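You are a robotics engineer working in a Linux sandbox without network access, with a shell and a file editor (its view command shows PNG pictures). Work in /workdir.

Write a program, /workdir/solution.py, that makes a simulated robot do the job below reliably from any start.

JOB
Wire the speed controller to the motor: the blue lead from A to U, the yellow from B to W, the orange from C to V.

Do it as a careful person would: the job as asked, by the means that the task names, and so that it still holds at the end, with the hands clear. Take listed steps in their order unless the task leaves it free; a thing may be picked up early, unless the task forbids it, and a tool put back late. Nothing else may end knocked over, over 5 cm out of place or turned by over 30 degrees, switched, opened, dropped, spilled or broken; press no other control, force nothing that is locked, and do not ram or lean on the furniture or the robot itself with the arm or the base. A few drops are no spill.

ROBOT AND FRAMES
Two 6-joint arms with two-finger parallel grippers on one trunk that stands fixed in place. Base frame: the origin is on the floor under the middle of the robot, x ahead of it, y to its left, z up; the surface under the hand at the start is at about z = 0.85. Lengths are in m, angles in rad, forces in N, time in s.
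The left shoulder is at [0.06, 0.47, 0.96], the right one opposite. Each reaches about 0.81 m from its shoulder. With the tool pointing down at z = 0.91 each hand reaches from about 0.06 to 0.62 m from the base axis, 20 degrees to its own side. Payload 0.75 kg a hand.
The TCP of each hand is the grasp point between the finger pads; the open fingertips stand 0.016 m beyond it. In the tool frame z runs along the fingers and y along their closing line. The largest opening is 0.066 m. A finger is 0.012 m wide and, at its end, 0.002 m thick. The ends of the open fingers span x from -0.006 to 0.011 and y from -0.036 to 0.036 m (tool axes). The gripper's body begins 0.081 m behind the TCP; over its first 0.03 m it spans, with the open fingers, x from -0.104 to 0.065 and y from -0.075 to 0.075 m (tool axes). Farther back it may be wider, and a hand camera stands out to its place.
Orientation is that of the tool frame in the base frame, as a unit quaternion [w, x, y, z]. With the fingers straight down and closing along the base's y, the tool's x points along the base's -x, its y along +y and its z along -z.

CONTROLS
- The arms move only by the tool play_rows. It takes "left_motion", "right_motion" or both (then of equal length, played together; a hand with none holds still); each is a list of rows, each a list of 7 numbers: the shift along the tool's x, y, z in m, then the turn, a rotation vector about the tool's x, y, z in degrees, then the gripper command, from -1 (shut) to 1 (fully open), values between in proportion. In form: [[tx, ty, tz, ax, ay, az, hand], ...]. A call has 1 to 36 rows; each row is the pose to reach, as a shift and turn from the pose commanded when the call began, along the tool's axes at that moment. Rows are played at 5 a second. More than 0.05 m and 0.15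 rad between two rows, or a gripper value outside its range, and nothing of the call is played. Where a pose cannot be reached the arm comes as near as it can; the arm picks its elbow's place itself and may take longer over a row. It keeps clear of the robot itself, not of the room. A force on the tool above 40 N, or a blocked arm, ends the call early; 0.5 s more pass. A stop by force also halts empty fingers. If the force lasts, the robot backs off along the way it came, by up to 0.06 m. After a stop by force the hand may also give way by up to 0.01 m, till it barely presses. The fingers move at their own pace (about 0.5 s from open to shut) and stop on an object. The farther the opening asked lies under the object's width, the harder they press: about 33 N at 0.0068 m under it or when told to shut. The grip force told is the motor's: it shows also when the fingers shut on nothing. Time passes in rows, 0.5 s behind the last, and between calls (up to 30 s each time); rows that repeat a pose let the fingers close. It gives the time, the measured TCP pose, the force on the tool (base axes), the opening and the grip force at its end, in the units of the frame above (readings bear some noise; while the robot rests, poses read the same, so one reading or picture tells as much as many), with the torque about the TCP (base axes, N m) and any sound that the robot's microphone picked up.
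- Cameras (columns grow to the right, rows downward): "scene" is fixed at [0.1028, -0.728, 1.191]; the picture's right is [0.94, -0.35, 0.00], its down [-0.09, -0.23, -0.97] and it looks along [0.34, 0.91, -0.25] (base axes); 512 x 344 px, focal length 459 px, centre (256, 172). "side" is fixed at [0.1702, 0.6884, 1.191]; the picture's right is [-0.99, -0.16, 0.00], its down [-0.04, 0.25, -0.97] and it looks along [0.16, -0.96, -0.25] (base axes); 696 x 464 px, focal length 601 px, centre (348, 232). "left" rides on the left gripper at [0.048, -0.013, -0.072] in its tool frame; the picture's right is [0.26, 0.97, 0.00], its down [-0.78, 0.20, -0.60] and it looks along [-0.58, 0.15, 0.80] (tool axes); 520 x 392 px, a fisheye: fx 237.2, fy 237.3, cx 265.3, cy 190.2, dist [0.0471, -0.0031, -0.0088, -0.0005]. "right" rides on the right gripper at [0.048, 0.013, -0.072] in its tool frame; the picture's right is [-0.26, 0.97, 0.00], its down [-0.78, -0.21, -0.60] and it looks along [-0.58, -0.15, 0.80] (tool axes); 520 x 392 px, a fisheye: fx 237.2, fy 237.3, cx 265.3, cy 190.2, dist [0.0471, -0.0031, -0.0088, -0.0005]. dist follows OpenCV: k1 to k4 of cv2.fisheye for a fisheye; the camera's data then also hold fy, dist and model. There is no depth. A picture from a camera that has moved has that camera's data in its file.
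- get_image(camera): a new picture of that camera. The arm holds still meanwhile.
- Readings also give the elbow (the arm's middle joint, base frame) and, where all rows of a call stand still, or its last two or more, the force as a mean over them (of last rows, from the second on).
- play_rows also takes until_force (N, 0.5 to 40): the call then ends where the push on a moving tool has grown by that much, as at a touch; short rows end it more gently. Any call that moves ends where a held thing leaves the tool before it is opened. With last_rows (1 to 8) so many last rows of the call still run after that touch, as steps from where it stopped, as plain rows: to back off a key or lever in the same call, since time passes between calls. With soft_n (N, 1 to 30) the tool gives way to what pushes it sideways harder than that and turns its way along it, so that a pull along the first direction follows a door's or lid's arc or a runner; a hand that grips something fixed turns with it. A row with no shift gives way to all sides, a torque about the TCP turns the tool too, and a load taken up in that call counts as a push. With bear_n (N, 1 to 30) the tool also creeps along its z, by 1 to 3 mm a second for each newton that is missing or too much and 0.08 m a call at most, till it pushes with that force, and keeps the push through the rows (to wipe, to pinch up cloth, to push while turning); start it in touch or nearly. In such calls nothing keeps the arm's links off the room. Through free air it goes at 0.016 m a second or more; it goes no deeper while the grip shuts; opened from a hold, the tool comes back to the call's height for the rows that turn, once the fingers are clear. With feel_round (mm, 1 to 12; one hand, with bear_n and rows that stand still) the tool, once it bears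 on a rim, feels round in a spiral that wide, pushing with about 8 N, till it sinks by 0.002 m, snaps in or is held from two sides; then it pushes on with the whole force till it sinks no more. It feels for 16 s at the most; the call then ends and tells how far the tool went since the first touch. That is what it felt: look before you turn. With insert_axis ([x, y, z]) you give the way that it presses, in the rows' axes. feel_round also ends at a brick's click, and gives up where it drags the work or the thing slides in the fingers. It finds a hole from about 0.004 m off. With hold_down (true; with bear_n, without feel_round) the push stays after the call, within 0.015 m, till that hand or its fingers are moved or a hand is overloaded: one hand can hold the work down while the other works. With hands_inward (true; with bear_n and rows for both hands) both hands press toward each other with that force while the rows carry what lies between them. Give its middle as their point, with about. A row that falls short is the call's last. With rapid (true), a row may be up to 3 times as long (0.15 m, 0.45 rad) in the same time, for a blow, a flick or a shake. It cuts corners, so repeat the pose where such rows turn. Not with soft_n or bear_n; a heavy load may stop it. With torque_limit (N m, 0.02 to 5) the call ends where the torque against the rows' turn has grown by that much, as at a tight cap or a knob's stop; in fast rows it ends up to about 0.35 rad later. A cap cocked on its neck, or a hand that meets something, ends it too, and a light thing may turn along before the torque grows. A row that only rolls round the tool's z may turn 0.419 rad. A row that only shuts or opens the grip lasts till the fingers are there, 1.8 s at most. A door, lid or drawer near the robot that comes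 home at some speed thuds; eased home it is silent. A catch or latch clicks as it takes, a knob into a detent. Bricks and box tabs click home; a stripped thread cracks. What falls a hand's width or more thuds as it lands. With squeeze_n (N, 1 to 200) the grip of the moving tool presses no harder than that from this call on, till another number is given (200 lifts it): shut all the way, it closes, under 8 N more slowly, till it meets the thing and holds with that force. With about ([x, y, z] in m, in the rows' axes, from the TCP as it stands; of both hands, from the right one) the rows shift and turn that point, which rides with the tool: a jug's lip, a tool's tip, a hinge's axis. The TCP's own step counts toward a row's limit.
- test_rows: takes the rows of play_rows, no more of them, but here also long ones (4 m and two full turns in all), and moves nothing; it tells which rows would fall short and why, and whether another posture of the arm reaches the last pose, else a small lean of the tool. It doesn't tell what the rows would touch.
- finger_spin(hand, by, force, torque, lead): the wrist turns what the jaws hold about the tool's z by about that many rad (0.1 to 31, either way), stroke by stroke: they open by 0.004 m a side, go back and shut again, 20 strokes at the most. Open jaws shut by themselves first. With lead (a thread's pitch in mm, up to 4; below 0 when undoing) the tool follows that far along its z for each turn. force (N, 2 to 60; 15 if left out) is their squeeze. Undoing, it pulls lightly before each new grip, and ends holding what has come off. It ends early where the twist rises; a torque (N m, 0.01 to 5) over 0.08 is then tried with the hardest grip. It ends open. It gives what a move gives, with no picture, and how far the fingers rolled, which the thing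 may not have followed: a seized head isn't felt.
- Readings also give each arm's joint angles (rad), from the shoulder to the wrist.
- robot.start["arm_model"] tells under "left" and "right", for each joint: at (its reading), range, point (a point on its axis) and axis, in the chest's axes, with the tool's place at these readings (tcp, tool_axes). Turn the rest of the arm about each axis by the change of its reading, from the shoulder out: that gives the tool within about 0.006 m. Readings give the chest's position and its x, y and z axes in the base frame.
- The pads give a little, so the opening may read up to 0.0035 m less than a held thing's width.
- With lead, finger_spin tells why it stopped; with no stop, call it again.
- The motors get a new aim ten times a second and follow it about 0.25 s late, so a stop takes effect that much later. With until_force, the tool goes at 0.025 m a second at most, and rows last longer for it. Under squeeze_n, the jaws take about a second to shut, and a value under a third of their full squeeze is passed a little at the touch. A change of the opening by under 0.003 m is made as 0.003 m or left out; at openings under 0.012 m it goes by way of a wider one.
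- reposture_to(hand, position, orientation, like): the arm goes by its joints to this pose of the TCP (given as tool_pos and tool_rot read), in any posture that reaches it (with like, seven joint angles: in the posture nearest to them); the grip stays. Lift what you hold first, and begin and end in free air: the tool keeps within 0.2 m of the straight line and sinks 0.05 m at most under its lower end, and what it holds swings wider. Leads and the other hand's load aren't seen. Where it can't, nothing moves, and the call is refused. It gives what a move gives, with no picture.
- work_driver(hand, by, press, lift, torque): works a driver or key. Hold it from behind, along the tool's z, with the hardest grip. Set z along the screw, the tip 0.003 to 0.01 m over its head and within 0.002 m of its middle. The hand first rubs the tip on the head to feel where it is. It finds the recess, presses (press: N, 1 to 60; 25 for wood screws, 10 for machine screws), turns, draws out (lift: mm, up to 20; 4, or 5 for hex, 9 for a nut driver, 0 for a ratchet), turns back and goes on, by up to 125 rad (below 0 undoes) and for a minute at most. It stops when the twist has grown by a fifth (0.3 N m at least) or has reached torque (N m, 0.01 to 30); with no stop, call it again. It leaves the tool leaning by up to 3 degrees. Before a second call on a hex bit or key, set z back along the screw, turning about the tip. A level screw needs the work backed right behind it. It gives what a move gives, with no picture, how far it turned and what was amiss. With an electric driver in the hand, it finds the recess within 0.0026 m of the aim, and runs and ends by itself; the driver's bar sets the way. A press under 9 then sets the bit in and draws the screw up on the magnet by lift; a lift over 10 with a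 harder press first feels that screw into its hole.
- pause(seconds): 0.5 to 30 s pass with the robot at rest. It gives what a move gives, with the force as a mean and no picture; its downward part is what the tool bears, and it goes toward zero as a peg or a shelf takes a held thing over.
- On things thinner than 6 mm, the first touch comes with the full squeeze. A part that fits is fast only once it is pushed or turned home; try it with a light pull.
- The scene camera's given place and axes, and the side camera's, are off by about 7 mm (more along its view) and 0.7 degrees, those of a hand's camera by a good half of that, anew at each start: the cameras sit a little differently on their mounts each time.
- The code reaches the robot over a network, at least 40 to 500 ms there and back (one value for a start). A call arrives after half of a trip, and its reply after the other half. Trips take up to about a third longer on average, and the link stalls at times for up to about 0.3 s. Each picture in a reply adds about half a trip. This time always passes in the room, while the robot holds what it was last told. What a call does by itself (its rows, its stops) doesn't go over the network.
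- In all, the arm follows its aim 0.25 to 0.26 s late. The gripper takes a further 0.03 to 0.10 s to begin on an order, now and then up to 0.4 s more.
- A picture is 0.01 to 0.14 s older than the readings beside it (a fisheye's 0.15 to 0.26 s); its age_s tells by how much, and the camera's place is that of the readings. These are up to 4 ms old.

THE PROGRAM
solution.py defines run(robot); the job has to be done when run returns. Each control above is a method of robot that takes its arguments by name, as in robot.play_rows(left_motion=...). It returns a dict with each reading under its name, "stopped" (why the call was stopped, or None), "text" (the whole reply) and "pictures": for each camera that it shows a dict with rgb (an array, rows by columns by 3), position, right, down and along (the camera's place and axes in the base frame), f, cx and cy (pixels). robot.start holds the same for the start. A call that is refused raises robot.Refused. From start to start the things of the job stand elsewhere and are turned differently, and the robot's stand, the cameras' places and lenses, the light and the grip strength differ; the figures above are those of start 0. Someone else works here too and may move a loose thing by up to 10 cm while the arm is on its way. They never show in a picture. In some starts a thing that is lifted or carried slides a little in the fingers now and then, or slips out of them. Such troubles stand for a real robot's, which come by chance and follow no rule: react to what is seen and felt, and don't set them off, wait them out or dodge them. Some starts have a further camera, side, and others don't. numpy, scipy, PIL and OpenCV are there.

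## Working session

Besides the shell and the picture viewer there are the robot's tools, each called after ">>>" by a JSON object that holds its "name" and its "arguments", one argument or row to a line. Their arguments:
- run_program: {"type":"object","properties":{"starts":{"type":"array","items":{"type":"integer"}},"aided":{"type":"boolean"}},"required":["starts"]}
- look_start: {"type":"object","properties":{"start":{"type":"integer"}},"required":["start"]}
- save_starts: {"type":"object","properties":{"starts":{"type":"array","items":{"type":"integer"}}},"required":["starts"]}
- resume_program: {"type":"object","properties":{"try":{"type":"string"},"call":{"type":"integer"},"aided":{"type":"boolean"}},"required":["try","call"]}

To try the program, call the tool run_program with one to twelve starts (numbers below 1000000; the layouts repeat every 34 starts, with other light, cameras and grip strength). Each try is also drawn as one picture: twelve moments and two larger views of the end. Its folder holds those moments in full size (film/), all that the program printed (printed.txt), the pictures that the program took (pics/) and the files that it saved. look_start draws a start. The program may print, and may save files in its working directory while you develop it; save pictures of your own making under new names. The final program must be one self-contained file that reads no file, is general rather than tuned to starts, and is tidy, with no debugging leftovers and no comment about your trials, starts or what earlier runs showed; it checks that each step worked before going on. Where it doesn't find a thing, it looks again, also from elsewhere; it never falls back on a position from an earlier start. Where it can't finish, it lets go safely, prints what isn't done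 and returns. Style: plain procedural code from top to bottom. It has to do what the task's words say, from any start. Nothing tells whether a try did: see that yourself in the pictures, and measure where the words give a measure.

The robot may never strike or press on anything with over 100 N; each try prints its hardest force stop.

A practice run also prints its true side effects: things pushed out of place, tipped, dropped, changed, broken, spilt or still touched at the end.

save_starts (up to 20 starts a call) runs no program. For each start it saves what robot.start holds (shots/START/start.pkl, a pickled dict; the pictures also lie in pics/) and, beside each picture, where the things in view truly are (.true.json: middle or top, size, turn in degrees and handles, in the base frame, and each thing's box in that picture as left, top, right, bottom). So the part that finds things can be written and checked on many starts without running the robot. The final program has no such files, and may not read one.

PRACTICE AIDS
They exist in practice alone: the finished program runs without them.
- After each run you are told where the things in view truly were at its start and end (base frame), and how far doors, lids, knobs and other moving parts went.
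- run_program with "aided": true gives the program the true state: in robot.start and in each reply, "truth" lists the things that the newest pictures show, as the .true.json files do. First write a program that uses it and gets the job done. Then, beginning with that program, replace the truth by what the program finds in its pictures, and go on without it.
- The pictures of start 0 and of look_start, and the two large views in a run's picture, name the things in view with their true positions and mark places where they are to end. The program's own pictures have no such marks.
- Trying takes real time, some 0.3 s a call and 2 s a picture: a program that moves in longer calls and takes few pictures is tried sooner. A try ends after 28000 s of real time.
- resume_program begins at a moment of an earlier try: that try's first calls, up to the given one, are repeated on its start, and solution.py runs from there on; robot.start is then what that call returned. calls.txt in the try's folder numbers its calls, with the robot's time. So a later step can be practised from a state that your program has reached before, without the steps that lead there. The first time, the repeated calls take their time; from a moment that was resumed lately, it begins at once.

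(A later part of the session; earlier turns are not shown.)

```bash
cd /workdir && wc -l src/*.py && cat src/h_handling.py
```

```text
   95 src/a_geometry.py
  147 src/b_pictures.py
  123 src/c_stand.py
  107 src/d_plugs.py
  256 src/e_arms.py
  151 src/f_looking.py
  146 src/g_planning.py
  345 src/h_handling.py
  205 src/i_wiring.py
 1575 total
# ------------------------------------------------------------------ taking and laying plugs

# A held plug may slide along itself and pitch about the pads, but hardly move otherwise.
PIVOT = np.eye(6) + GRIP_BEHIND * np.block([[np.zeros((3, 3)), np.cross(X, np.eye(3)).T * -1], [np.zeros((3, 6))]])
HELD, TIPPED = (PIVOT @ variances(0.004, 0.0004, 0.00015, 1e-4, pitch, 0.006) @ PIVOT.T for pitch in (0.04, 0.1))
PICK_OPENING, RELEASE_OPENING, LEAD_IN, MOST_PITCH = 0.026, 0.021, 0.01, 0.23
ALONGSIDE, OVER_CORD = lattice(range(-28, 1, 2), range(5, 15)) - 0.003 * Z, 0.0072
FOREMOST = np.array([(-0.028, 0, 0.023), (-0.008, -0.016, 0.01), (-0.008, 0.016, 0.01)])


def refind_plug(view, colour, guess, spread):
    """A lying plug's pose near where it is thought to be, or None."""
    score = lambda x, smooth: plug_scores(view, colour, guess @ frames(x))
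    x, best = search(score, variances(spread, spread, 1e-4, 1e-4, 1e-4, 20 * spread), (1500, 500, 300))
    pose, share = slide_plug(view, colour, shifted(nudged(guess, x), (BENCH + RADIUS - guess[2, 3]) * Z / 2), LYING)
    return pose if best > 0.15 and share > 0.33 and best + share > 0.85 else None


def grips_plug(arm):
    return arm["asked"] == 0 and 0.0085 < arm["opening"] < 0.0135


def see_held(cell, arm, colour, view):
    """Updates the held plug's pose in the tool frame from this view; tells whether it is still held well."""
    tool = tool_pose(cell, arm)
    taken = tool @ arm["taken"]
    pose, share = slide_plug(view, colour, taken, HELD, offset(arm["taken"], shifted(arm["held"], -arm["farther"])))
    tipped, tipped_share = max((fit_plug(view, colour, taken, TIPPED, PIVOT @ (-0.003 * pitch, 0, 0, 0, -pitch, 0))
                                for pitch in (-0.2, 0.2, 0.4)), key=lambda fit: fit[1])
    slipped = abs(offset(taken, tipped)[4]) > MOST_PITCH and tipped_share > share + 0.05
    arm["held"] = shifted(inverse(tool) @ (tipped if slipped else pose), arm["farther"])
    return share > 0.3 and grips_plug(arm) and not slipped


def tip_height(cell, arm, sides=(-1, 1)):
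    """How high the lower one of these fingertips is over the bench."""
    tips = [finger_points(TIP_BACK, side, arm["opening"]) for side in sides]
    return carry(tool_pose(cell, arm), tips)[:, 2].min() - BENCH


def straddle(cell, arm, colour, plug, grip):
    """Brings the open fingers astride a lying plug, sliding in from behind, under any lead that arches over it.

    Gives the plug's pose as last seen, or None if the fingers aren't in place."""
    grasp = lambda height, back=0.0: shifted(level(plug) @ frame(fix - back * X) @ grip_on(*grip), height * Z)
    miss = lambda: offset(level(plug), tool_pose(cell, arm) @ inverse(grip_on(*grip)))
    stand_aside(cell, other_arm(cell, arm))
    arm["asked"], back, fix = PICK_OPENING, max(run_up(cell, plug, grip[2]), LEAD_IN), np.zeros(3)
    for height, spread in ((HOVER, 0.012), (0.016, 0.004)):
        if not move(cell, arm, within_reach(cell, arm, grasp(height, back))):
            return None
        seen = refind_plug(look(cell, arm), colour, plug, spread)
        if seen is None and height == HOVER:
            return None
        plug = plug if seen is None else seen
    allowed = np.array([0.0025, 0.004, 0.12]) * (1 if grip[2] == GRIP_BEHIND else 2)
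    for leeway, height in ((1, 0.007), (1.3, 0.011), (1.4, 0.012), (1.5, 0.012)):
        down = min(0, BENCH + RADIUS - plug[2, 3]) - 0.003
        if not move(cell, arm, grasp(height, back), grasp(0.75 * height), grasp(down), pace=0.008, free=False):
            return None
        fix, back = fix - miss()[:3] * (0.7, 0.7, 0), LEAD_IN
        view = look(cell, arm)
        seen = refind_plug(view, colour, plug, 0.003)
        if seen is not None:
            # The fingertips stand on the bench, which tells how far from the camera the plug truly lies.
            middle = carry(seen, -GRIP_BEHIND * X)
            ray = middle - view["eye"][:3, 3]
            plug = shifted(seen, ray / ray[2] * (BENCH + tip_height(cell, arm) + RADIUS - middle[2]))
        if (np.abs(miss()[[0, 1, 5]]) < leeway * allowed).all():
            if arm["load"][2] > 15:
                lean(cell, arm, -7 * Z)
            return plug
        move(cell, arm, shifted(tool_pose(cell, arm), 0.012 * Z), pace=0.008, free=False)
    return None


def crowded_side(cell, view, colour, plug):
    """The side of a plug (1 left, -1 right) on which the fingers would take another loose lead with it, or 0."""
    others = [view[other] for other in LEADS if other != colour and open_sockets(cell, other)]
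    field, pose = np.maximum.reduce([0 * view["hidden"], *others]), inverse(view["eye"]) @ level(plug)
    left, right = (patch_values(view, field, pose[None], ALONGSIDE * (1, side, 1)).mean() for side in (1, -1))
    return int(np.sign(left - right)) if abs(left - right) > 0.13 else 0


def part(cell, arm, side):
    """Pushes the plug between the open fingers away from the cord on this side, which passes under the fingertip."""
    goal = tool_pose(cell, arm)
    away = -side * unit(goal[:3, 1] * (1, 1, 0))
    for distance in (0, 0, 0.013, 0.015):
        goal = shifted(goal, distance * away + (OVER_CORD - tip_height(cell, arm, [side])) * Z)
        move(cell, arm, goal, pace=0.008, free=False)
    move(cell, arm, shifted(goal, -0.005 * away), pace=0.008, free=False)


def close_on(cell, arm, plug):
    """Shuts the fingers, which centre the plug and turn it into line, and keeps its pose in the tool frame."""
    set_opening(cell, arm, 0)
    to_tool = inverse(tool_pose(cell, arm))
    held = to_tool @ level(plug)
    along, middle = unit(held[:3, 0] * (1, 0, 1)), carry(to_tool @ plug, -GRIP_BEHIND * X)
    middle -= held[:3, 1] * middle[1] / held[1, 1]
    arm["taken"] = arm["held"] = frame(middle + GRIP_BEHIND * along, np.array([along, Y, np.cross(along, Y)]).T)
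    arm["farther"] = np.zeros(3)


def withdraw(cell, arm):
    """Backs out from under the finished leads before rising, so that no cord rides up on the fingers or the pin."""
    tool, back = tool_pose(cell, arm), -stand_pose(cell)[:3, 0]
    distance = way_out(cell, carry(tool, FOREMOST), back)
    arm["lifted_at"] = shifted(tool, distance * back)
    heights = (0.003, HOVER) if distance else (HOVER,)
    if tip_height(cell, arm) < HOVER / 2:
        way = [within_reach(cell, arm, shifted(arm["lifted_at"], height * Z)) for height in heights]
        move(cell, arm, *way, pace=0.015)


def let_go(cell, arm):
    set_opening(cell, arm, RELEASE_OPENING)
    rise(cell, arm)


def set_down(cell, arm, place):
    """Carries what the fingers hold over the leads to this tool pose, round the stand's end if need be, and lets go."""
    rise(cell, arm, place[2, 3] + HOVER - BENCH)
    carry_to(cell, arm, shifted(place, HOVER * Z))
    move(cell, arm, shifted(place, -0.001 * Z), pace=0.012, free=False)
    let_go(cell, arm)


def put_back(cell, arm):
    """Ends a try that went wrong: whatever the fingers still hold is set down where it was lifted."""
    if arm["asked"] == 0 and arm["opening"] > 0.002:
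        set_down(cell, arm, arm["lifted_at"])
    else:
        let_go(cell, arm)


def carry_to(cell, arm, goal):
    """Carries the held plug to a tool pose, round the stand's end if it was lying beside it."""
    stand, tool = stand_pose(cell), tool_pose(cell, arm)
    x, y, _ = carry(inverse(stand) @ tool @ arm["held"], PIN * X)
    beside = [shifted(tool, -(x + 0.04) * stand[:3, 0])] if x > -0.01 and abs(y) > OUTER else []
    return move(cell, arm, *beside, goal, pace=0.02)


def pick(cell, arm, colour, plug, grip):
    """Takes a lying plug by its body and lifts it; tells whether it is held. If not, the hand ends empty."""
    plug = straddle(cell, arm, colour, plug, grip)
    side = plug is not None and cell["partings"] < 2 and crowded_side(cell, take_picture(cell, arm), colour, plug)
    cell["partings"] = cell["partings"] + 1 if side else 0
    if side:
        part(cell, arm, side)
        withdraw(cell, arm)
        return False
    if plug is not None:
        close_on(cell, arm, plug)
        if not grips_plug(arm):
            set_opening(cell, arm, PICK_OPENING)
    withdraw(cell, arm)
    held = grips_plug(arm) and see_held(cell, arm, colour, look(cell, arm))
    cell["misses"] = 0 if held else cell["misses"] + 1
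    if not held:
        put_back(cell, arm)
    return held


def drag(cell, colour, plug, shift, behind):
    """Slides a plug along the bench, held this far behind its shoulder; tells whether a hand could try."""
    for arm in sorted(cell["arms"], key=lambda arm: -arm["side"] * plug[1, 3]):
        grip = choose_grip(cell, arm, plug, TILTS, behind)
        if grip:
            if straddle(cell, arm, colour, plug, grip) is not None:
                set_opening(cell, arm, 0)
                move(cell, arm, shifted(tool_pose(cell, arm), shift + 0.003 * Z), pace=0.012, free=False)
                set_opening(cell, arm, PICK_OPENING)
            withdraw(cell, arm)
            cell["misses"] = 0
            return True
    return False


def draw_out(cell, colour, plug):
    """Drags a plug back by its cord, away from whatever hinders the fingers; tells whether a hand could try."""
    back = -level(plug)[:3, 0]
    shift = max(way_out(cell, plug[None, :3, 3], back), 0.035) * back
    on_bench = carry(inverse(stand_pose(cell)), plug[:3, 3] + shift)[0] > -0.16
    return on_bench and drag(cell, colour, plug, shift, CORD_BEHIND)


# ------------------------------------------------------------------ plugging in

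SWEEP_HEIGHTS = (-0.001, -0.0032, 0.0012, -0.001, -0.0052, 0.0032)
FIRST_FORCES, FIRM_FORCES, SHOVING_FORCES = (9, 13), (17, 21, 25), (17, 23, 28, 32)
HOLDING, NECK_BEHIND = np.array([-6, 0, -26]), BODY + 0.008


def press_stand(cell, helper, spot):
    """Holds the stand down with the other hand's fingertips; tells whether they bear on it."""
    helper["asked"] = 0
    aloof = within_reach(cell, helper, shifted(on_top(cell, spot, 0.04), -0.07 * on_top(cell, spot, 0)[:3, 2]))
    if not move(cell, helper, aloof, pace=BRISK) or not move(cell, helper, on_top(cell, spot, 0.025)):
        return False
    look(cell, helper)
    move(cell, helper, on_top(cell, spot, 0.012), on_top(cell, spot, -0.003), pace=0.01, free=False)
    lean(cell, helper, stand_pose(cell)[:3, :3] @ HOLDING)
    unsettle_stand(cell, 0.0005, 0.004)
    return helper["load"][2] > 15


def release_stand(cell, helper, spot):
    if apart(tool_pose(cell, helper), on_top(cell, spot, 0)) < 0.05:
        if helper["load"][2] > 10:
            lean(cell, helper, np.zeros(3))
        tool = tool_pose(cell, helper)
        move(cell, helper, within_reach(cell, helper, shifted(tool, 0.04 * Z - 0.07 * tool[:3, 2])), free=False)


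def pin_offset(cell, arm, name):
    """Where the held pin's tip is from the socket's mouth, in the stand's axes."""
    return carry(inverse(in_socket(cell, name, 0)) @ tool_pose(cell, arm) @ arm["held"], PIN * X)


def enter(cell, arm, colour, name, roll, height):
    """Draws the pin's tip across the socket with a light push, so that it drops in.

    Tells whether it did, or None if the plug or the stand was lost."""
    def goal(depth, aside):
        shift = stand_pose(cell)[:3, :3] @ (0, -arm["side"] * aside, height)
        return shifted(at_socket(cell, name, PIN - depth, arm["held"], roll), shift)
    if not move(cell, arm, goal(PIN - APPROACH, -0.004), goal(-0.004, -0.004), pace=0.008):
        return None
    view = look(cell, arm)
    if view["stand gone"] or not see_held(cell, arm, colour, view):
        return None
    glide(cell, arm, 4 * stand_pose(cell)[:3, 0], [goal(0, aside) for aside in np.linspace(-0.0045, 0.0055, 14)])
    if not see_held(cell, arm, colour, look(cell, arm)):
        return None
    tip = pin_offset(cell, arm, name)
    if -arm["side"] * tip[1] - 2 * tip[0] < 0.002:
        return True
    # The tip bears on the face, which tells how far from the camera the plug truly is.
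    ray = carry(arm["held"], PIN * X) - arm["mount"][:3, 3]
    fix = -0.7 * np.clip(tip[0], -0.005, 0.005) * ray / (ray @ arm["held"][:3, 0])
    arm["farther"], arm["held"] = arm["farther"] + fix, shifted(arm["held"], fix)
    return False


def back_off(cell, arm, name):
    """Draws the pin straight back until its tip is clear of the face."""
    lean(cell, arm, np.zeros(3))
    distance = max(pin_offset(cell, arm, name)[0] + 0.009, 0.002)
    move(cell, arm, shifted(tool_pose(cell, arm), -distance * stand_pose(cell)[:3, 0]), pace=0.008, free=False)


def push(cell, arm, roll, forces):
    """Rocks the plug about its pin, so that it can't jam, and pushes with one force after another till it snaps in."""
    helper, angles = other_arm(cell, arm), np.linspace(0, 2 * np.pi, 15)
    holding, start = tool_pose(cell, helper), tool_pose(cell, arm)
    rocking = [frame(rotation=turn((0, 0.055 * np.sin(angle), 0.02 * np.sin(2 * angle)))) for angle in angles]
    for force in forces:
        astray = apart(start, tool_pose(cell, arm)) > 0.016 or apart(holding, tool_pose(cell, helper)) > 0.008
        if "snap" in cell["heard"] or astray:
            break
        axes = (stand_pose(cell) @ frame(rotation=turn(roll * X)))[:3, :3]
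        pivot = arm["held"] @ frame(0.011 * X)
        centre = frame((tool_pose(cell, arm) @ pivot)[:3, 3], axes)
        if not glide(cell, arm, force * axes[:, 0], [centre @ rock @ inverse(pivot) for rock in rocking]):
            break


def ease_off(cell, arm):
    lean(cell, arm, 2 * stand_pose(cell)[:3, 0])
    unsettle_stand(cell, 0.002, 0.015)


def push_home(cell, arm, colour, name, roll):
    """Pushes a pin that seems to have found its socket; tells whether it went in, to the snap or short of it."""
    depth = pin_offset(cell, arm, name)[0]
    push(cell, arm, roll, FIRST_FORCES)
    inside, travel = "snap" in cell["heard"], pin_offset(cell, arm, name)[0] - depth
    if not inside:
        see_held(cell, arm, colour, look(cell, arm))
        inside = grips_plug(arm) and pin_offset(cell, arm, name)[0] > (0.005 if travel > 0.0035 else 0.007)
    if inside:
        push(cell, arm, roll, FIRM_FORCES)
    ease_off(cell, arm)
    return inside


def seat(cell, arm, colour, name, roll, spot):
    """Seeks the socket at one height after another and pushes the plug in; tells whether it sticks in the socket."""
    for height in SWEEP_HEIGHTS:
        cell["heard"] = ""
        entered = enter(cell, arm, colour, name, roll, height)
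        if "snap" in cell["heard"] or entered and push_home(cell, arm, colour, name, roll):
            return True
        back_off(cell, arm, name)
        held = entered is False or see_held(cell, arm, colour, look(cell, arm))
        if entered and pin_offset(cell, arm, name)[0] > 0.004:
            return True
        if entered is None or not held or apart(tool_pose(cell, other_arm(cell, arm)), on_top(cell, spot, 0)) > 0.012:
            break
    return False


def insert(cell, arm, colour, name, roll, spot):
    """Brings the held plug down before its socket, over the other leads, and seats it. The hands end empty."""
    helper = other_arm(cell, arm)
    over = lambda: shifted(at_socket(cell, name, APPROACH, arm["held"], roll), OVER_SOCKET * Z)
    if carry_to(cell, arm, over()):
        view = look(cell, arm, wary=True)
        ready = view["fit"] and see_held(cell, arm, colour, view) and apart(tool_pose(cell, arm), over()) < 0.022
        if ready and press_stand(cell, helper, spot) and seat(cell, arm, colour, name, roll, spot):
            set_opening(cell, arm, RELEASE_OPENING)
            if "snap" in cell["heard"]:
                cell["plugged"][name] = colour
    release_stand(cell, helper, spot)
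    put_back(cell, arm)


def shove(cell, name, colour, gap, plan):
    """Pushes home a plug that sticks out of its socket, holding it by the neck so that the fingers bear on its body."""
    arm, (tilt, roll, spot) = inserter(cell, name), plan
    helper = other_arm(cell, arm)
    arm["held"] = inverse(grip_on(tilt, 0, NECK_BEHIND))
    grasp = lambda height: shifted(at_socket(cell, name, gap, arm["held"], roll), height * Z)
    stand_aside(cell, helper)
    rise(cell, arm)
    arm["asked"], cell["heard"] = RELEASE_OPENING, ""
    cell["checked"].add(name)
    if move(cell, arm, grasp(OVER_SOCKET)) and look(cell, arm)["fit"] and press_stand(cell, helper, spot):
        for height in (0.016, 0):
            move(cell, arm, grasp(height + 0.006), grasp(height), pace=0.008)
            look(cell, arm)
        set_opening(cell, arm, 0)
        if arm["opening"] > 0.003:
            push(cell, arm, roll, SHOVING_FORCES)
            ease_off(cell, arm)
        if "snap" in cell["heard"]:
            cell["plugged"][name] = colour
        set_opening(cell, arm, RELEASE_OPENING)
    release_stand(cell, helper, spot)
    rise(cell, arm)
```

```bash
cd /workdir && cat src/i_wiring.py
```

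```text
# ------------------------------------------------------------------ wiring

# Where a hand looks down from, in the stand's frame; the later places serve when a plug isn't found.
OUTLOOKS = ((-0.115, 0.11, 0.26), (-0.17, 0.115, 0.19), (-0.06, 0.24, 0.24))
SEATED = variances(0.004, 0.0005, 0.0005, 1e-4, 0.02, 0.02)
BEFORE_STAND = lattice(range(-240, -10, 2), range(-200, 300, 2)) + 0.003 * Z
FLUSH, UNLATCHED, DEEPEST_RUN_UP, TRIES = 0.0022, 0.0042, 0.04, 14


def look_down(cell, outlook):
    """The views of both hands from this place on their own sides."""
    arms = sorted(cell["arms"], key=lambda arm: arm["side"] * (tool_pose(cell, arm)[1, 3] - stand_pose(cell)[1, 3]))
    poses = [frame(np.multiply(outlook, (1, arm["side"], 1)), hand_axes(-0.12 * arm["side"], 0, -0.15 * arm["side"]))
             for arm in arms]
    return [look_from(cell, arm, stand_pose(cell) @ pose) for arm, pose in zip(arms, poses)]


def survey(cell):
    """Views of the stand and the bench before it, or None if the stand isn't found."""
    for _ in range(2):
        unsettle_stand(cell, 0.001, 0.005)
        views = look_down(cell, OUTLOOKS[0])
        if all(view["fit"] > GOOD_FIT for view in views):
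            return views
        if not find_stand(cell):
            break
    return None


def seat_gap(view, colour, name):
    """How far a plug of this colour stands out of this socket: inf if there is none, nan if the view doesn't tell."""
    seated = view["stand"] @ frame(SOCKETS[name])
    poses = np.array([seated @ frame(shift) for shift in lattice(range(0, -12, -1), range(-3, 4))])
    scores = plug_scores(view, colour, poses)
    if not view["fit"] or hidden_share(view, seated) > 0.35:
        return np.nan
    if scores.max() < 0.2:
        return np.inf
    pose, share = fit_plug(view, colour, poses[scores.argmax()], SEATED)
    return -offset(seated, pose)[0] if scores.max() > 0.5 and share > 0.55 else np.nan


def check_sockets(cell, views):
    """Checks each socket, from close by if it doesn't look as believed; gives the gaps of plugs that need a shove."""
    sticking = {}
    for colour, names in LEADS.items():
        for name in names:
            arm, snapped = inserter(cell, name), name in cell["plugged"]
            allowed = UNLATCHED if name in cell["checked"] else FLUSH
            near, far = sorted(views, key=lambda view: apart(view["eye"], in_socket(cell, name, 0)))
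            gap = seat_gap(near, colour, name)
            gap = seat_gap(far, colour, name) if np.isnan(gap) else gap
            if gap > allowed if snapped else gap < np.inf:
                stand_aside(cell, other_arm(cell, arm))
                over = shifted(at_socket(cell, name, 0.005, inverse(grip_on(TILTS[0])), -0.2 * arm["side"]), 0.065 * Z)
                gap = seat_gap(look_from(cell, arm, over), colour, name)
                if gap < FLUSH:
                    cell["checked"].add(name)
            if gap > UNLATCHED:
                cell["plugged"].pop(name, None)
            elif gap < FLUSH:
                cell["plugged"][name] = colour
            if (allowed if name in cell["plugged"] else FLUSH) < gap < np.inf:
                sticking[name] = gap
    return sticking


def loose_plugs(cell, views, colour, least):
    """The lead's plugs that lie on the bench, seen with at least this quality, from left to right."""
    found, to_stand = [], inverse(stand_pose(cell))
    for view in views:
        pixel = lambda pose: project(view, carry(inverse(view["eye"]) @ pose, -BODY / 2 * X))
        seated = [pixel(view["stand"] @ frame(SOCKETS[name])) for name in LEADS[colour] if name in cell["plugged"]]
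        for plug, quality in lying_plugs(view, colour):
            x, y, _ = carry(to_stand, plug[:3, 3])
            on_bench = -0.28 < x < (0 if abs(y) < 0.15 else 0.18) and -0.36 < y < 0.45
            if quality > least and on_bench and all(np.linalg.norm(pixel(plug) - other) > 20 for other in seated):
                found.append((quality - 0.5 * apart(view["eye"], plug), plug))
    plugs = []
    for _, plug in sorted(found, key=lambda item: -item[0]):
        if all(np.linalg.norm(carry(plug, -BODY / 2 * X) - carry(other, -BODY / 2 * X)) > 0.014 for other in plugs):
            plugs.append(plug)
    return sorted(plugs[:len(open_sockets(cell, colour))], key=lambda plug: -(to_stand @ plug)[1, 3])


def find_plugs(cell, views, colour):
    """The lead's loose plugs; looks from other places too until all of them are seen clearly."""
    for outlook in OUTLOOKS[1:]:
        plugs = loose_plugs(cell, views, colour, 0.58)
        if len(plugs) == len(open_sockets(cell, colour)):
            return plugs
        views += look_down(cell, outlook)
    return loose_plugs(cell, views, colour, 0.28)


def contact(view, colour, other):
    """The area, in square millimetres, in which the other lead touches this one before the stand."""
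    touching = view[other] * cv2.dilate(view[colour], disc(9))
    return 4 * patch_values(view, touching, inverse(view["eye"])[None] @ view["stand"], BEFORE_STAND).sum()


def slide_off(cell, views, colour):
    """Slides aside a lead that lies across this one and would be carried along by it; tells whether it tried."""
    for other in LEADS:
        if other != colour and sum(contact(view, colour, other) for view in views) > 160:
            ours, theirs = (loose_plugs(cell, views, lead, 0.4) for lead in (colour, other))
            if ours and len(theirs) == 2:
                left = stand_pose(cell)[:3, 1]
                side = 1 if left @ (np.mean(theirs, 0) - np.mean(ours, 0))[:3, 3] > 0 else -1
                far, near = theirs[::side]
                return drag(cell, other, near if apart(near, far) > 0.08 else far, 0.05 * side * left, GRIP_BEHIND)
    return False


def relay(cell, views, colour, name, plug, partner):
    """Lays a plug where the hand that serves its socket can take it; tells whether either hand could try."""
    options = []
    for arm in cell["arms"]:
        grip = choose_grip(cell, arm, plug, TILTS + (0.05,))
        choice = grip and choose_place(cell, views, colour, name, plug, partner, arm, grip)
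        if choice and (apart(plug, choice[1]) > 0.02 or abs(offset(plug, choice[1])[5]) > 0.5):
            options.append((*choice, arm, grip))
    if options:
        _, place, arm, grip = min(options, key=lambda option: option[0])
        if pick(cell, arm, colour, plug, grip):
            set_down(cell, arm, place @ grip_on(*grip))
    return bool(options)


def upset(cell, name, partner):
    """How far a plug that goes to this socket would drag its loose partner along or pass it by."""
    socket = in_socket(cell, name, 0.02)
    passing = 0.02 + inserter(cell, name)["side"] * (inverse(socket) @ partner)[1, 3]
    return max(apart(socket, partner) - SPAN, 3 * passing)


def next_step(cell, views, colour):
    """Does the next thing that this lead's loose plugs need; tells whether there was anything that could be tried."""
    names, plugs = open_sockets(cell, colour), find_plugs(cell, views, colour)
    if len(plugs) == 1:
        names = [min(names, key=lambda name: apart(in_socket(cell, name, 0), plugs[0]))]
    ends = {name: in_socket(cell, name, 0) for name in cell["plugged"]} | dict(zip(names, plugs))
    partner = lambda name: ends.get(LEADS[colour].replace(name, ""))
    if any(run_up(cell, plug) > DEEPEST_RUN_UP and draw_out(cell, colour, plug) for plug in plugs):
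        return True
    ready, misplaced = {}, []
    for name, plug in zip(names, plugs):
        plan = plan_insertion(cell, name)
        grip = plan and choose_grip(cell, inserter(cell, name), plug, plan[:1])
        if grip:
            ready[name] = grip, plan
        elif plan:
            misplaced.append(name)
    if len(ready) == 2 and min(upset(cell, name, partner(name)) for name in ready) > 0.03:
        misplaced.append(max(names, key=lambda name: apart(in_socket(cell, name, 0), ends[name])))
    for name in misplaced:
        if cell["misses"] > 1 and draw_out(cell, colour, ends[name]):
            return True
        if relay(cell, views, colour, name, ends[name], partner(name)):
            return True
        if name not in ready and draw_out(cell, colour, ends[name]):
            return True
    if not ready:
        return False
    trouble = lambda name: max(upset(cell, name, partner(name)), 0) + 0.3 * run_up(cell, partner(name))
    name = min(ready, key=trouble) if len(ready) == 2 else next(iter(ready))
    arm, (grip, plan) = inserter(cell, name), ready[name]
    if not (cell["misses"] > 1 and draw_out(cell, colour, ends[name])) and pick(cell, arm, colour, ends[name], grip):
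        insert(cell, arm, colour, name, *plan[1:])
    return True


def wire(cell):
    """Works on the leads in their order, with a fresh look before every step, until all are in or out of tries."""
    tries, slides = dict.fromkeys(LEADS, TRIES), 3
    while (views := survey(cell)) is not None:
        if slides and slide_off(cell, views, next(iter(LEADS))):
            slides -= 1
            continue
        slides = 0
        sticking = check_sockets(cell, views)
        unfinished = [colour for colour in LEADS if open_sockets(cell, colour) or set(LEADS[colour]) & set(sticking)]
        colour = next((colour for colour in unfinished if tries[colour] > 0), None)
        if colour is None:
            return True
        tries[colour] -= 1
        name = next((name for name in LEADS[colour] if name in sticking), None)
        plan = name and plan_insertion(cell, name)
        if plan:
            shove(cell, name, colour, sticking[name], plan)
        elif name or not next_step(cell, views, colour):
            tries[colour] -= TRIES // 2
    return False


def run(robot):
    cell = new_cell(robot)
    for arm in cell["arms"]:
        calibrate_camera(cell, arm)
    if not (find_stand(cell) and wire(cell)):
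        print("The test stand can't be found.")
    for arm in cell["arms"]:
        stand_aside(cell, arm)
    missing = [f"{colour} in {name}" for colour in LEADS for name in open_sockets(cell, colour)]
    print("Not done: " + ", ".join(missing) if missing else "All three leads are plugged in.")
```

```bash
cd /workdir && cat src/a_geometry.py src/b_pictures.py src/c_stand.py
```

```text
"""Plugs three leads into the sockets of a motor test stand.

The hand cameras find the stand and the plugs by their colours and outlines, and the stand in each picture tells where
that hand truly is. Lead by lead, a plug is taken by its body, moved first if its socket's hand can't reach it, and
pushed in till it snaps, while the other hand holds the stand down. A fresh look follows every step.
"""
from itertools import product

import cv2
import numpy as np
from scipy.ndimage import map_coordinates
from scipy.spatial.transform import Rotation

LEADS = {"blue": "AU", "yellow": "BW", "orange": "CV"}
BENCH, SPAN = 0.85, 0.19
X, Y, Z = np.eye(3)


# ------------------------------------------------------------------ geometry

def frame(position=(0, 0, 0), rotation=np.eye(3)):
    T = np.eye(4)
    T[:3, :3], T[:3, 3] = rotation, position
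    return T


def turn(vector):
    return cv2.Rodrigues(np.array(vector, float))[0]


def turn_vector(R):
    return Rotation.from_matrix(R).as_rotvec()


def inverse(T):
    return frame(-T[:3, :3].T @ T[:3, 3], T[:3, :3].T)


def carry(T, points):
    return np.asarray(points, float) @ T[:3, :3].T + T[:3, 3]


def nudged(T, x):
    """T shifted by x[:3] and turned by x[3:], both along its own axes."""
    return T @ frame(x[:3], turn(x[3:]))


def shifted(T, shift):
    return frame(T[:3, 3] + shift, T[:3, :3])


def offset(T, goal):
    """The nudge that takes T to goal."""
    D = inverse(T) @ goal
    return np.r_[D[:3, 3], turn_vector(D[:3, :3])]


def heading(T):
    return np.arctan2(T[1, 0], T[0, 0])


def apart(a, b):
    """The distance between two frames' origins."""
    return np.linalg.norm(a[:3, 3] - b[:3, 3])


def unit(v):
    v = np.asarray(v, float)
    return v / (np.linalg.norm(v, axis=-1, keepdims=True) + 1e-12)


def between(a, b, count, start=0.0, stop=1.0):
    return np.asarray(a) + np.linspace(start, stop, count)[:, None] * np.subtract(b, a)


def slopes(function, x):
    here = function(x)
    return np.stack([(function(x + 1e-5 * e) - here) / 1e-5 for e in np.eye(len(x))], 1)


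def least_squares(residuals, x, prior, scale, rounds=3):
    """Robust Gauss-Newton under a zero-mean prior covariance; gives x and its covariance."""
    information = np.linalg.inv(prior)
    for _ in range(rounds):
        r, J = residuals(x), slopes(residuals, x)
        weight = (1 + (r / scale) ** 2) ** -1.5
        H = J.T @ (J * weight[:, None]) + information
        x = x - np.linalg.solve(H, J.T @ (weight * r) + information @ x)
    return x, np.linalg.inv(H)


def variances(*spreads):
    return np.diag(np.square(np.hstack(spreads)))


# ------------------------------------------------------------------ pictures

HUES = {"blue": (200, 240), "yellow": (37, 66), "orange": (13, 33), "red": (-20, 12)}
CONTRASTS = {"blue": (-1, 0, 1), "yellow": (0.5, 0.5, -1), "orange": (1, 0, -1), "red": (1, -1, 0)}
PURITY = {"blue": 0.3, "yellow": 0.42, "orange": 0.42}

# Corners of one finger's parts in the tool frame, y counted outward from the pad.
TIP_BACK, TIP_FRONT = np.array([0.0051, 0.0006, 0.0218]), np.array([-0.0042, -0.0001, 0.0193])
ROOT_FRONT, KNUCKLE = np.array([-0.0319, 0.0077, -0.055]), np.array([0.0149, 0.0237, -0.0293])
BLADE = [ROOT_FRONT, TIP_FRONT, TIP_BACK, KNUCKLE, (0.018, 0.006, -0.05)]
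ROLL = [(0.0146 + 0.01 * np.cos(angle), y, -0.0462 + 0.01 * np.sin(angle))
        for angle in np.arange(0, 6.2, 0.4) for y in (0.011, 0.027)]
LINK = [(0.015, 0.011, -0.046), (0.015, 0.027, -0.046), (0.015, 0.035, -0.104), (0.015, 0.011, -0.104),
        ROOT_FRONT, (-0.032, 0.027, -0.055)]
GOOD_MOUNT = 0.92


def blur(image, sigma):
    return cv2.GaussianBlur(image.astype(np.float32), (0, 0), sigma)


def ramp(value, low, high):
    return np.clip((value - low) / (high - low), 0, 1).astype(np.float32)


def disc(size):
    return cv2.getStructuringElement(cv2.MORPH_ELLIPSE, (size, size))


def sample(field, pixels, outside=0.0):
    return map_coordinates(field, [pixels[..., 1], pixels[..., 0]], order=1, cval=outside)


def camera_pose(picture):
    axes = np.array([picture["right"], picture["down"], picture["along"]]).T
    return frame(picture["position"], Rotation.from_matrix(axes).as_matrix())


def project(view, points):
    """Fisheye pixels of points that are given in the camera's frame."""
    x, y, z = points[..., 0], points[..., 1], points[..., 2]
    r = np.hypot(x, y) + 1e-12
    angle, k = np.arctan2(r, z), view["dist"]
    s = np.minimum(angle * angle, 2)
    scale = angle * (1 + s * (k[0] + s * (k[1] + s * (k[2] + s * k[3])))) / r
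    return np.stack([view["cx"] + view["f"] * x * scale, view["cy"] + view["fy"] * y * scale], -1)


def prepare(picture, gains):
    """A picture together with the colour maps that the searches use."""
    view = dict(picture)
    rgb = blur(picture["rgb"], 0.6) * np.float32(gains) / 255
    hue, saturation, value = cv2.split(cv2.cvtColor(rgb, cv2.COLOR_RGB2HSV))
    hue, dim, maps = (hue + 60) % 360 - 60, ramp(value, 0.1, 0.2), {}
    for name, (low, high) in HUES.items():
        tinted = ramp(hue, low - 3, low + 3) * ramp(-hue, -high - 3, -high + 3)
        lit = tinted * ramp(saturation, 0.45, 0.6) * (dim if name == "red" else ramp(value, 0.28, 0.48))
        shaded = tinted * ramp(saturation + 0.27 * (name == "blue"), 0.62, 0.72) * dim
        gleaming = tinted * ramp(saturation, 0.2, 0.3) * ramp(value, 0.7, 0.85) * cv2.dilate(lit, disc(5))
        view[name] = maps[name] = np.maximum.reduce([lit, shaded, gleaming])
    for colour in LEADS:
        # A lead ends where its colour has fallen to half, and it goes on underneath where another one crosses it.
        contrast = rgb @ np.float32(CONTRASTS[colour])
        bare = maps[colour] * ramp(contrast / np.maximum(cv2.dilate(contrast, disc(5)), 0.01), 0.4, 0.7)
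        others = cv2.dilate(np.maximum.reduce([maps[other] for other in LEADS if other != colour]), disc(5))
        bridged = cv2.morphologyEx(maps[colour], cv2.MORPH_CLOSE, disc(23))
        view[colour] = np.maximum(bare, 0.85 * np.minimum(others, bridged))
    warm = ramp(rgb[..., 0] - rgb[..., 2], -0.12, -0.04)
    view["pale"] = ramp(rgb.min(2), 0.2, 0.36) * warm * ramp(-saturation, -0.62, -0.5)
    view["colour"], view["hidden"] = rgb, np.zeros(hue.shape, np.float32)
    return view


def unmasked(view):
    return dict(view, hidden=0 * view["hidden"])


def finger_points(points, side, opening):
    return (np.asarray(points, float) + opening / 2 * Y) * (1, side, 1)


def hand_mask(view, mount, opening):
    """The pixels that show the hand itself or lie outside the lens."""
    rows, columns = np.indices(view["hidden"].shape)
    mask = np.uint8(np.hypot(columns - view["cx"], rows - view["cy"]) > 1.07 * view["f"])
    for side, part in product((-1, 1), (BLADE, ROLL, LINK)):
        corners = carry(inverse(mount), finger_points(part, side, opening))
        edges = np.vstack([between(a, b, 8) for a, b in zip(corners, np.roll(corners, -1, 0))])
        cv2.fillConvexPoly(mask, cv2.convexHull(np.round(project(view, edges)).astype(np.int32)), 1)
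    return mask.astype(np.float32)


def match_edges(view, T, points, along, outward, field, reach, least):
    """Rows (point, normal, pixel) for the edge points at which the field falls outward within reach."""
    pixels = project(view, carry(T, points))
    normals = unit(project(view, carry(T, points + 1e-4 * along)) - pixels)[:, ::-1] * (1, -1)
    normals *= np.sign(((project(view, carry(T, points + 1e-4 * outward)) - pixels) * normals).sum(1))[:, None]
    steps = np.arange(-reach - 1.25, reach + 1.3, 0.25)
    profile = sample(field, pixels[:, None] + steps[None, :, None] * normals[:, None])
    fall, steps = profile[:, :-10] - profile[:, 10:], steps[5:-5]
    best = np.argmax(fall * (1 - 0.3 * (steps / reach) ** 2), 1)
    peak = fall[np.arange(len(best)), best]
    weight = np.maximum(fall - 0.6 * peak[:, None], 0) * (np.abs(steps - steps[best, None]) < 2.1) + 1e-12
    found = pixels + (weight @ steps / weight.sum(1))[:, None] * normals
    good = (peak > least) & (best > 0) & (best < len(steps) - 1)
    for step in (-2.5, 2.5):
        good &= sample(view["hidden"], found + step * normals, 1.0) < 0.1
    return np.hstack([points, normals, found])[good]


def misfit(view, T, rows):
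    return ((project(view, carry(T, rows[:, :3])) - rows[:, 5:7]) * rows[:, 3:5]).sum(1)


def match_fingers(view, mount, reach):
    """Rows that tie the fingers' outlines to a picture with a light background."""
    darkness = -np.log(view["colour"].max(2) + 0.12) if reach > 5 else -view["colour"].max(2)
    rows = []
    for side in (-1, 1):
        knuckle, back, front, root = finger_points([KNUCKLE, TIP_BACK, TIP_FRONT, ROOT_FRONT], side, view["opening"])
        edges = [(knuckle, back, between(knuckle, back, 14, 0.2, 0.93), X)]
        if side * mount[1, 3] < 0 or view["opening"] > 0.05:
            edges += [(back, front, between(back, front, 4, 0.25, 0.75), Z - side * Y),
                      (front, root, between(front, root, 16, 0.06, 0.95), -side * Y)]
        for a, b, points, outward in edges:
            rows.append(match_edges(view, inverse(mount), points, unit(b - a), outward, darkness, reach, 0.1))
    return np.vstack(rows)


def fit_mount(views, mount):
    """Where the camera sits on the hand, and the share of outline points that agree.

    Its given place is least sure along its view, so the fit begins at several depths."""
    best, prior = (mount, 0), variances(0.004, 0.004, 0.008, [0.007] * 3)
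    for depth, across in product((0.004, 0.014, -0.006, 0.024), (0, 0.007, -0.007)):
        x = np.array([0.25 * depth, across, depth, 0, 0, 0])
        for reach in (22, 14, 8, 4, 3):
            matches = [(view, match_fingers(view, nudged(mount, x), reach)) for view in views]
            residuals = lambda x: np.hstack([misfit(v, inverse(nudged(mount, x)), rows) for v, rows in matches]) / 0.5
            x, _ = least_squares(residuals, x, prior, reach / 1.5)
        share = (np.abs(residuals(x)) < 2).sum() / (57 * len(views))
        best = (nudged(mount, x), share) if share > best[1] else best
        if best[1] > GOOD_MOUNT:
            break
    return best


# ------------------------------------------------------------------ the test stand
# Its frame: origin on the bench under the middle of the socket faces, x into them, y to the left, z up.

SOCKETS = {name: np.array([0, y, 0.032]) for name, y in zip("ABCUVW", (0.122, 0.086, 0.05, -0.05, -0.086, -0.122))}
INNER, OUTER, FOOT, TOP, BLOCK_DEPTH = 0.0308, 0.1412, 0.0141, 0.058, 0.0225
LABEL_LOW, LABEL_HIGH = 0.0416, 0.0563

# Straight edges: the two ends, the outward side, and the mix of red, green and blue that falls there.
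STAND_EDGES = [
    ((0, INNER, LABEL_LOW), (0, OUTER, LABEL_LOW), -Z, (0, 1, 0)),
    ((0, INNER, LABEL_HIGH), (0, OUTER, LABEL_HIGH), Z, (0, 1, 0)),
    ((0.022, INNER, TOP), (0.022, OUTER, TOP), X, (0, 1, 0)),
    ((0, INNER, FOOT), (0, OUTER, FOOT), -Z, CONTRASTS["red"]),
    ((0, INNER, FOOT), (0, INNER, LABEL_LOW), -Y, CONTRASTS["red"]),
    ((0, OUTER, FOOT), (0, OUTER, LABEL_LOW), Y, CONTRASTS["red"]),
    ((0, -INNER, FOOT), (0, -OUTER, FOOT), -Z, (1, 0, 0)),
    ((BLOCK_DEPTH, -INNER, TOP), (BLOCK_DEPTH, -OUTER, TOP), X, (1, 0, 0)),
    ((0, -INNER, FOOT), (0, -INNER, TOP), Y, (1, 0, 0)),
    ((0, -OUTER, FOOT), (0, -OUTER, TOP), -Y, (1, 0, 0))]


def stand_patches():
    """Points on and round the stand, each with how much red and how much pale speak for it there."""
    rows = [(*centre, -2, -2) for centre in SOCKETS.values()]
    for y in np.arange(0.036, 0.14, 0.009):
        rows += [(0, y, 0.019, 1, -1), (0, y, 0.024, 1, -1), (0, y, 0.039, 0.5, -0.5), (0, -y, 0.019, -1, 1),
                 (0, -y, 0.024, -1, 1), (0, -y, 0.040, -1, 1), (0.034, -y, TOP, -0.5, -0.5)]
        for side in (-y, y):
            rows += [(0, side, 0.046, -1, 1), (0, side, 0.054, -1, 1), (0.01, side, TOP, -1, 1),
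                     (0, side, 0.008, -1, -1), (-0.012, side, 0, -1, -1)]
    for z in np.arange(0.016, 0.054, 0.005):
        rows += [(0, y, z, -1, -1) for y in (-0.152, -0.145, -0.018, 0.018, 0.145, 0.152)]
    return np.array(rows)


STAND_PATCHES = stand_patches()


def patch_values(view, field, poses, points):
    """The field at these points for each of many poses, nought where they are hidden."""
    poses, points = poses.astype(np.float32), points.astype(np.float32)
    pixels = project(view, points @ poses[:, :3, :3].transpose(0, 2, 1) + poses[:, None, :3, 3])
    return cv2.remap(field * (1 - view["hidden"]), pixels.astype(np.float32), None, cv2.INTER_LINEAR)


def stand_scores(view, poses, smooth):
    """How well the stand's colours fit at each pose in the camera: 1 for a perfect view of all of it."""
    red, pale = (patch_values(view, blur(view[name], smooth), poses, STAND_PATCHES[:, :3]) for name in ("red", "pale"))
    return (red @ STAND_PATCHES[:, 3] + pale @ STAND_PATCHES[:, 4]) / np.maximum(STAND_PATCHES[:, 3:], 0).sum()


def frames(x):
    poses = np.tile(np.eye(4), (len(x), 1, 1))
    poses[:, :3, 3], poses[:, :3, :3] = x[:, :3], Rotation.from_rotvec(x[:, 3:]).as_matrix()
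    return poses


def search(score, prior, counts):
    """The nudge with the best score(nudges, smooth), by random search in a shrinking cloud."""
    random, root = np.random.default_rng(0), np.linalg.cholesky(prior)
    seeds = np.zeros((1, 6))
    for count, size, smooth in zip(counts, (1.3, 0.4, 0.25, 0.12, 0.06), (3, 2.5, 2, 1.5, 1)):
        z = np.vstack([seeds, seeds[random.integers(len(seeds), size=count)] + size * random.normal(size=(count, 6))])
        scores = score(z @ root.T, smooth)
        order = np.argsort(0.004 * (z ** 2).sum(1) - scores)
        seeds = z[order[:15]]
    return root @ seeds[0], scores[order[0]]


def match_socket(view, T, centre, reach):
    """The pixel at which a socket shows, searched within reach (m) on its face, or None."""
    cell, half = 0.00025, 30
    span = half + int(reach / cell)
    across, up = np.meshgrid(*[np.arange(-span, span + 1) * cell] * 2)
    pixels = project(view, carry(T, centre + np.stack([0 * up, across, up], -1)))
    shown, patch = sample(view["hidden"], pixels, 1.0) < 0.1, sample(view["colour"][..., 0], pixels)
    radius = np.hypot(across, up)[span - half:span + half + 1, span - half:span + half + 1]
    pattern = np.select([radius < ring for ring in (0.0022, 0.0032, 0.0041, 0.0062)], [0.05, 0.85, 0.1, 0.45], 1.0)
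    pixel_size, mask = np.linalg.norm(carry(T, centre)) / view["f"] / cell, np.float32(radius < 0.0075)
    best, found = 0.6, None
    for soft in (0.8, 1.4):
        scores = cv2.matchTemplate(patch, blur(pattern, soft * pixel_size), cv2.TM_CCOEFF_NORMED, mask=mask)
        scores = np.nan_to_num(scores, posinf=0, neginf=0)
        row, column = np.unravel_index(scores.argmax(), scores.shape)
        inside = 0 < min(row, column) and max(row, column) < len(scores) - 1
        whole = shown[row:row + 2 * half + 1, column:column + 2 * half + 1][radius < 0.0062].mean() > 0.97
        if inside and whole and scores[row, column] > best:
            fine = [(a - c) / (2 * (a - 2 * b + c) - 1e-9) for a, b, c in
                    (scores[row, column - 1:column + 2], scores[row - 1:row + 2, column])]
            spot = centre + cell * np.array([0, column + fine[0] + half - span, row + fine[1] + half - span])
            best, found = scores[row, column], project(view, carry(T, spot))
    return found


def match_stand(view, T, reach, taken):
    """Rows that tie the stand's edges and free sockets to the picture, and how many might have."""
    eye, rows, possible = inverse(T)[:3, 3], [np.zeros((0, 7))], 0
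    for a, b, outward, mix in STAND_EDGES:
        if outward[1] and (eye - a) @ outward > -0.003 or outward[0] and eye[2] < TOP + 0.03:
            continue
        count = int(np.linalg.norm(np.subtract(b, a)) / 0.005)
        points = between(a, b, count, 0.6 / count, 1 - 0.6 / count)
        possible += (sample(view["hidden"], project(view, carry(T, points)), 1.0) < 0.1).sum()
        field = view["colour"] @ np.float32(mix)
        rows.append(match_edges(view, T, points, unit(np.subtract(b, a)), outward, field, reach, 0.06))
    for name, centre in SOCKETS.items():
        pixel = None if name in taken else match_socket(view, T, centre, 0.0007 * reach + 0.0005)
        if pixel is not None:
            rows.append([[*centre, 2.5, 0, *pixel], [*centre, 0, 2.5, *pixel]])
    return np.vstack(rows), possible


def fit_stand(view, guess, prior, x, taken):
    """Refines the nudge x of the stand's guessed pose in the camera.

    Gives it with its covariance, the number of points that agree and the number that might have."""
    for reach in (7, 4, 2.5, 2):
        rows, possible = match_stand(view, nudged(guess, x), reach, taken)
        residuals = lambda x: misfit(view, nudged(guess, x), rows) / 0.7
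        x, covariance = least_squares(residuals, x, prior, reach / 1.4)
    return x, covariance, (np.abs(residuals(x)) < 1.5).sum(), possible
```

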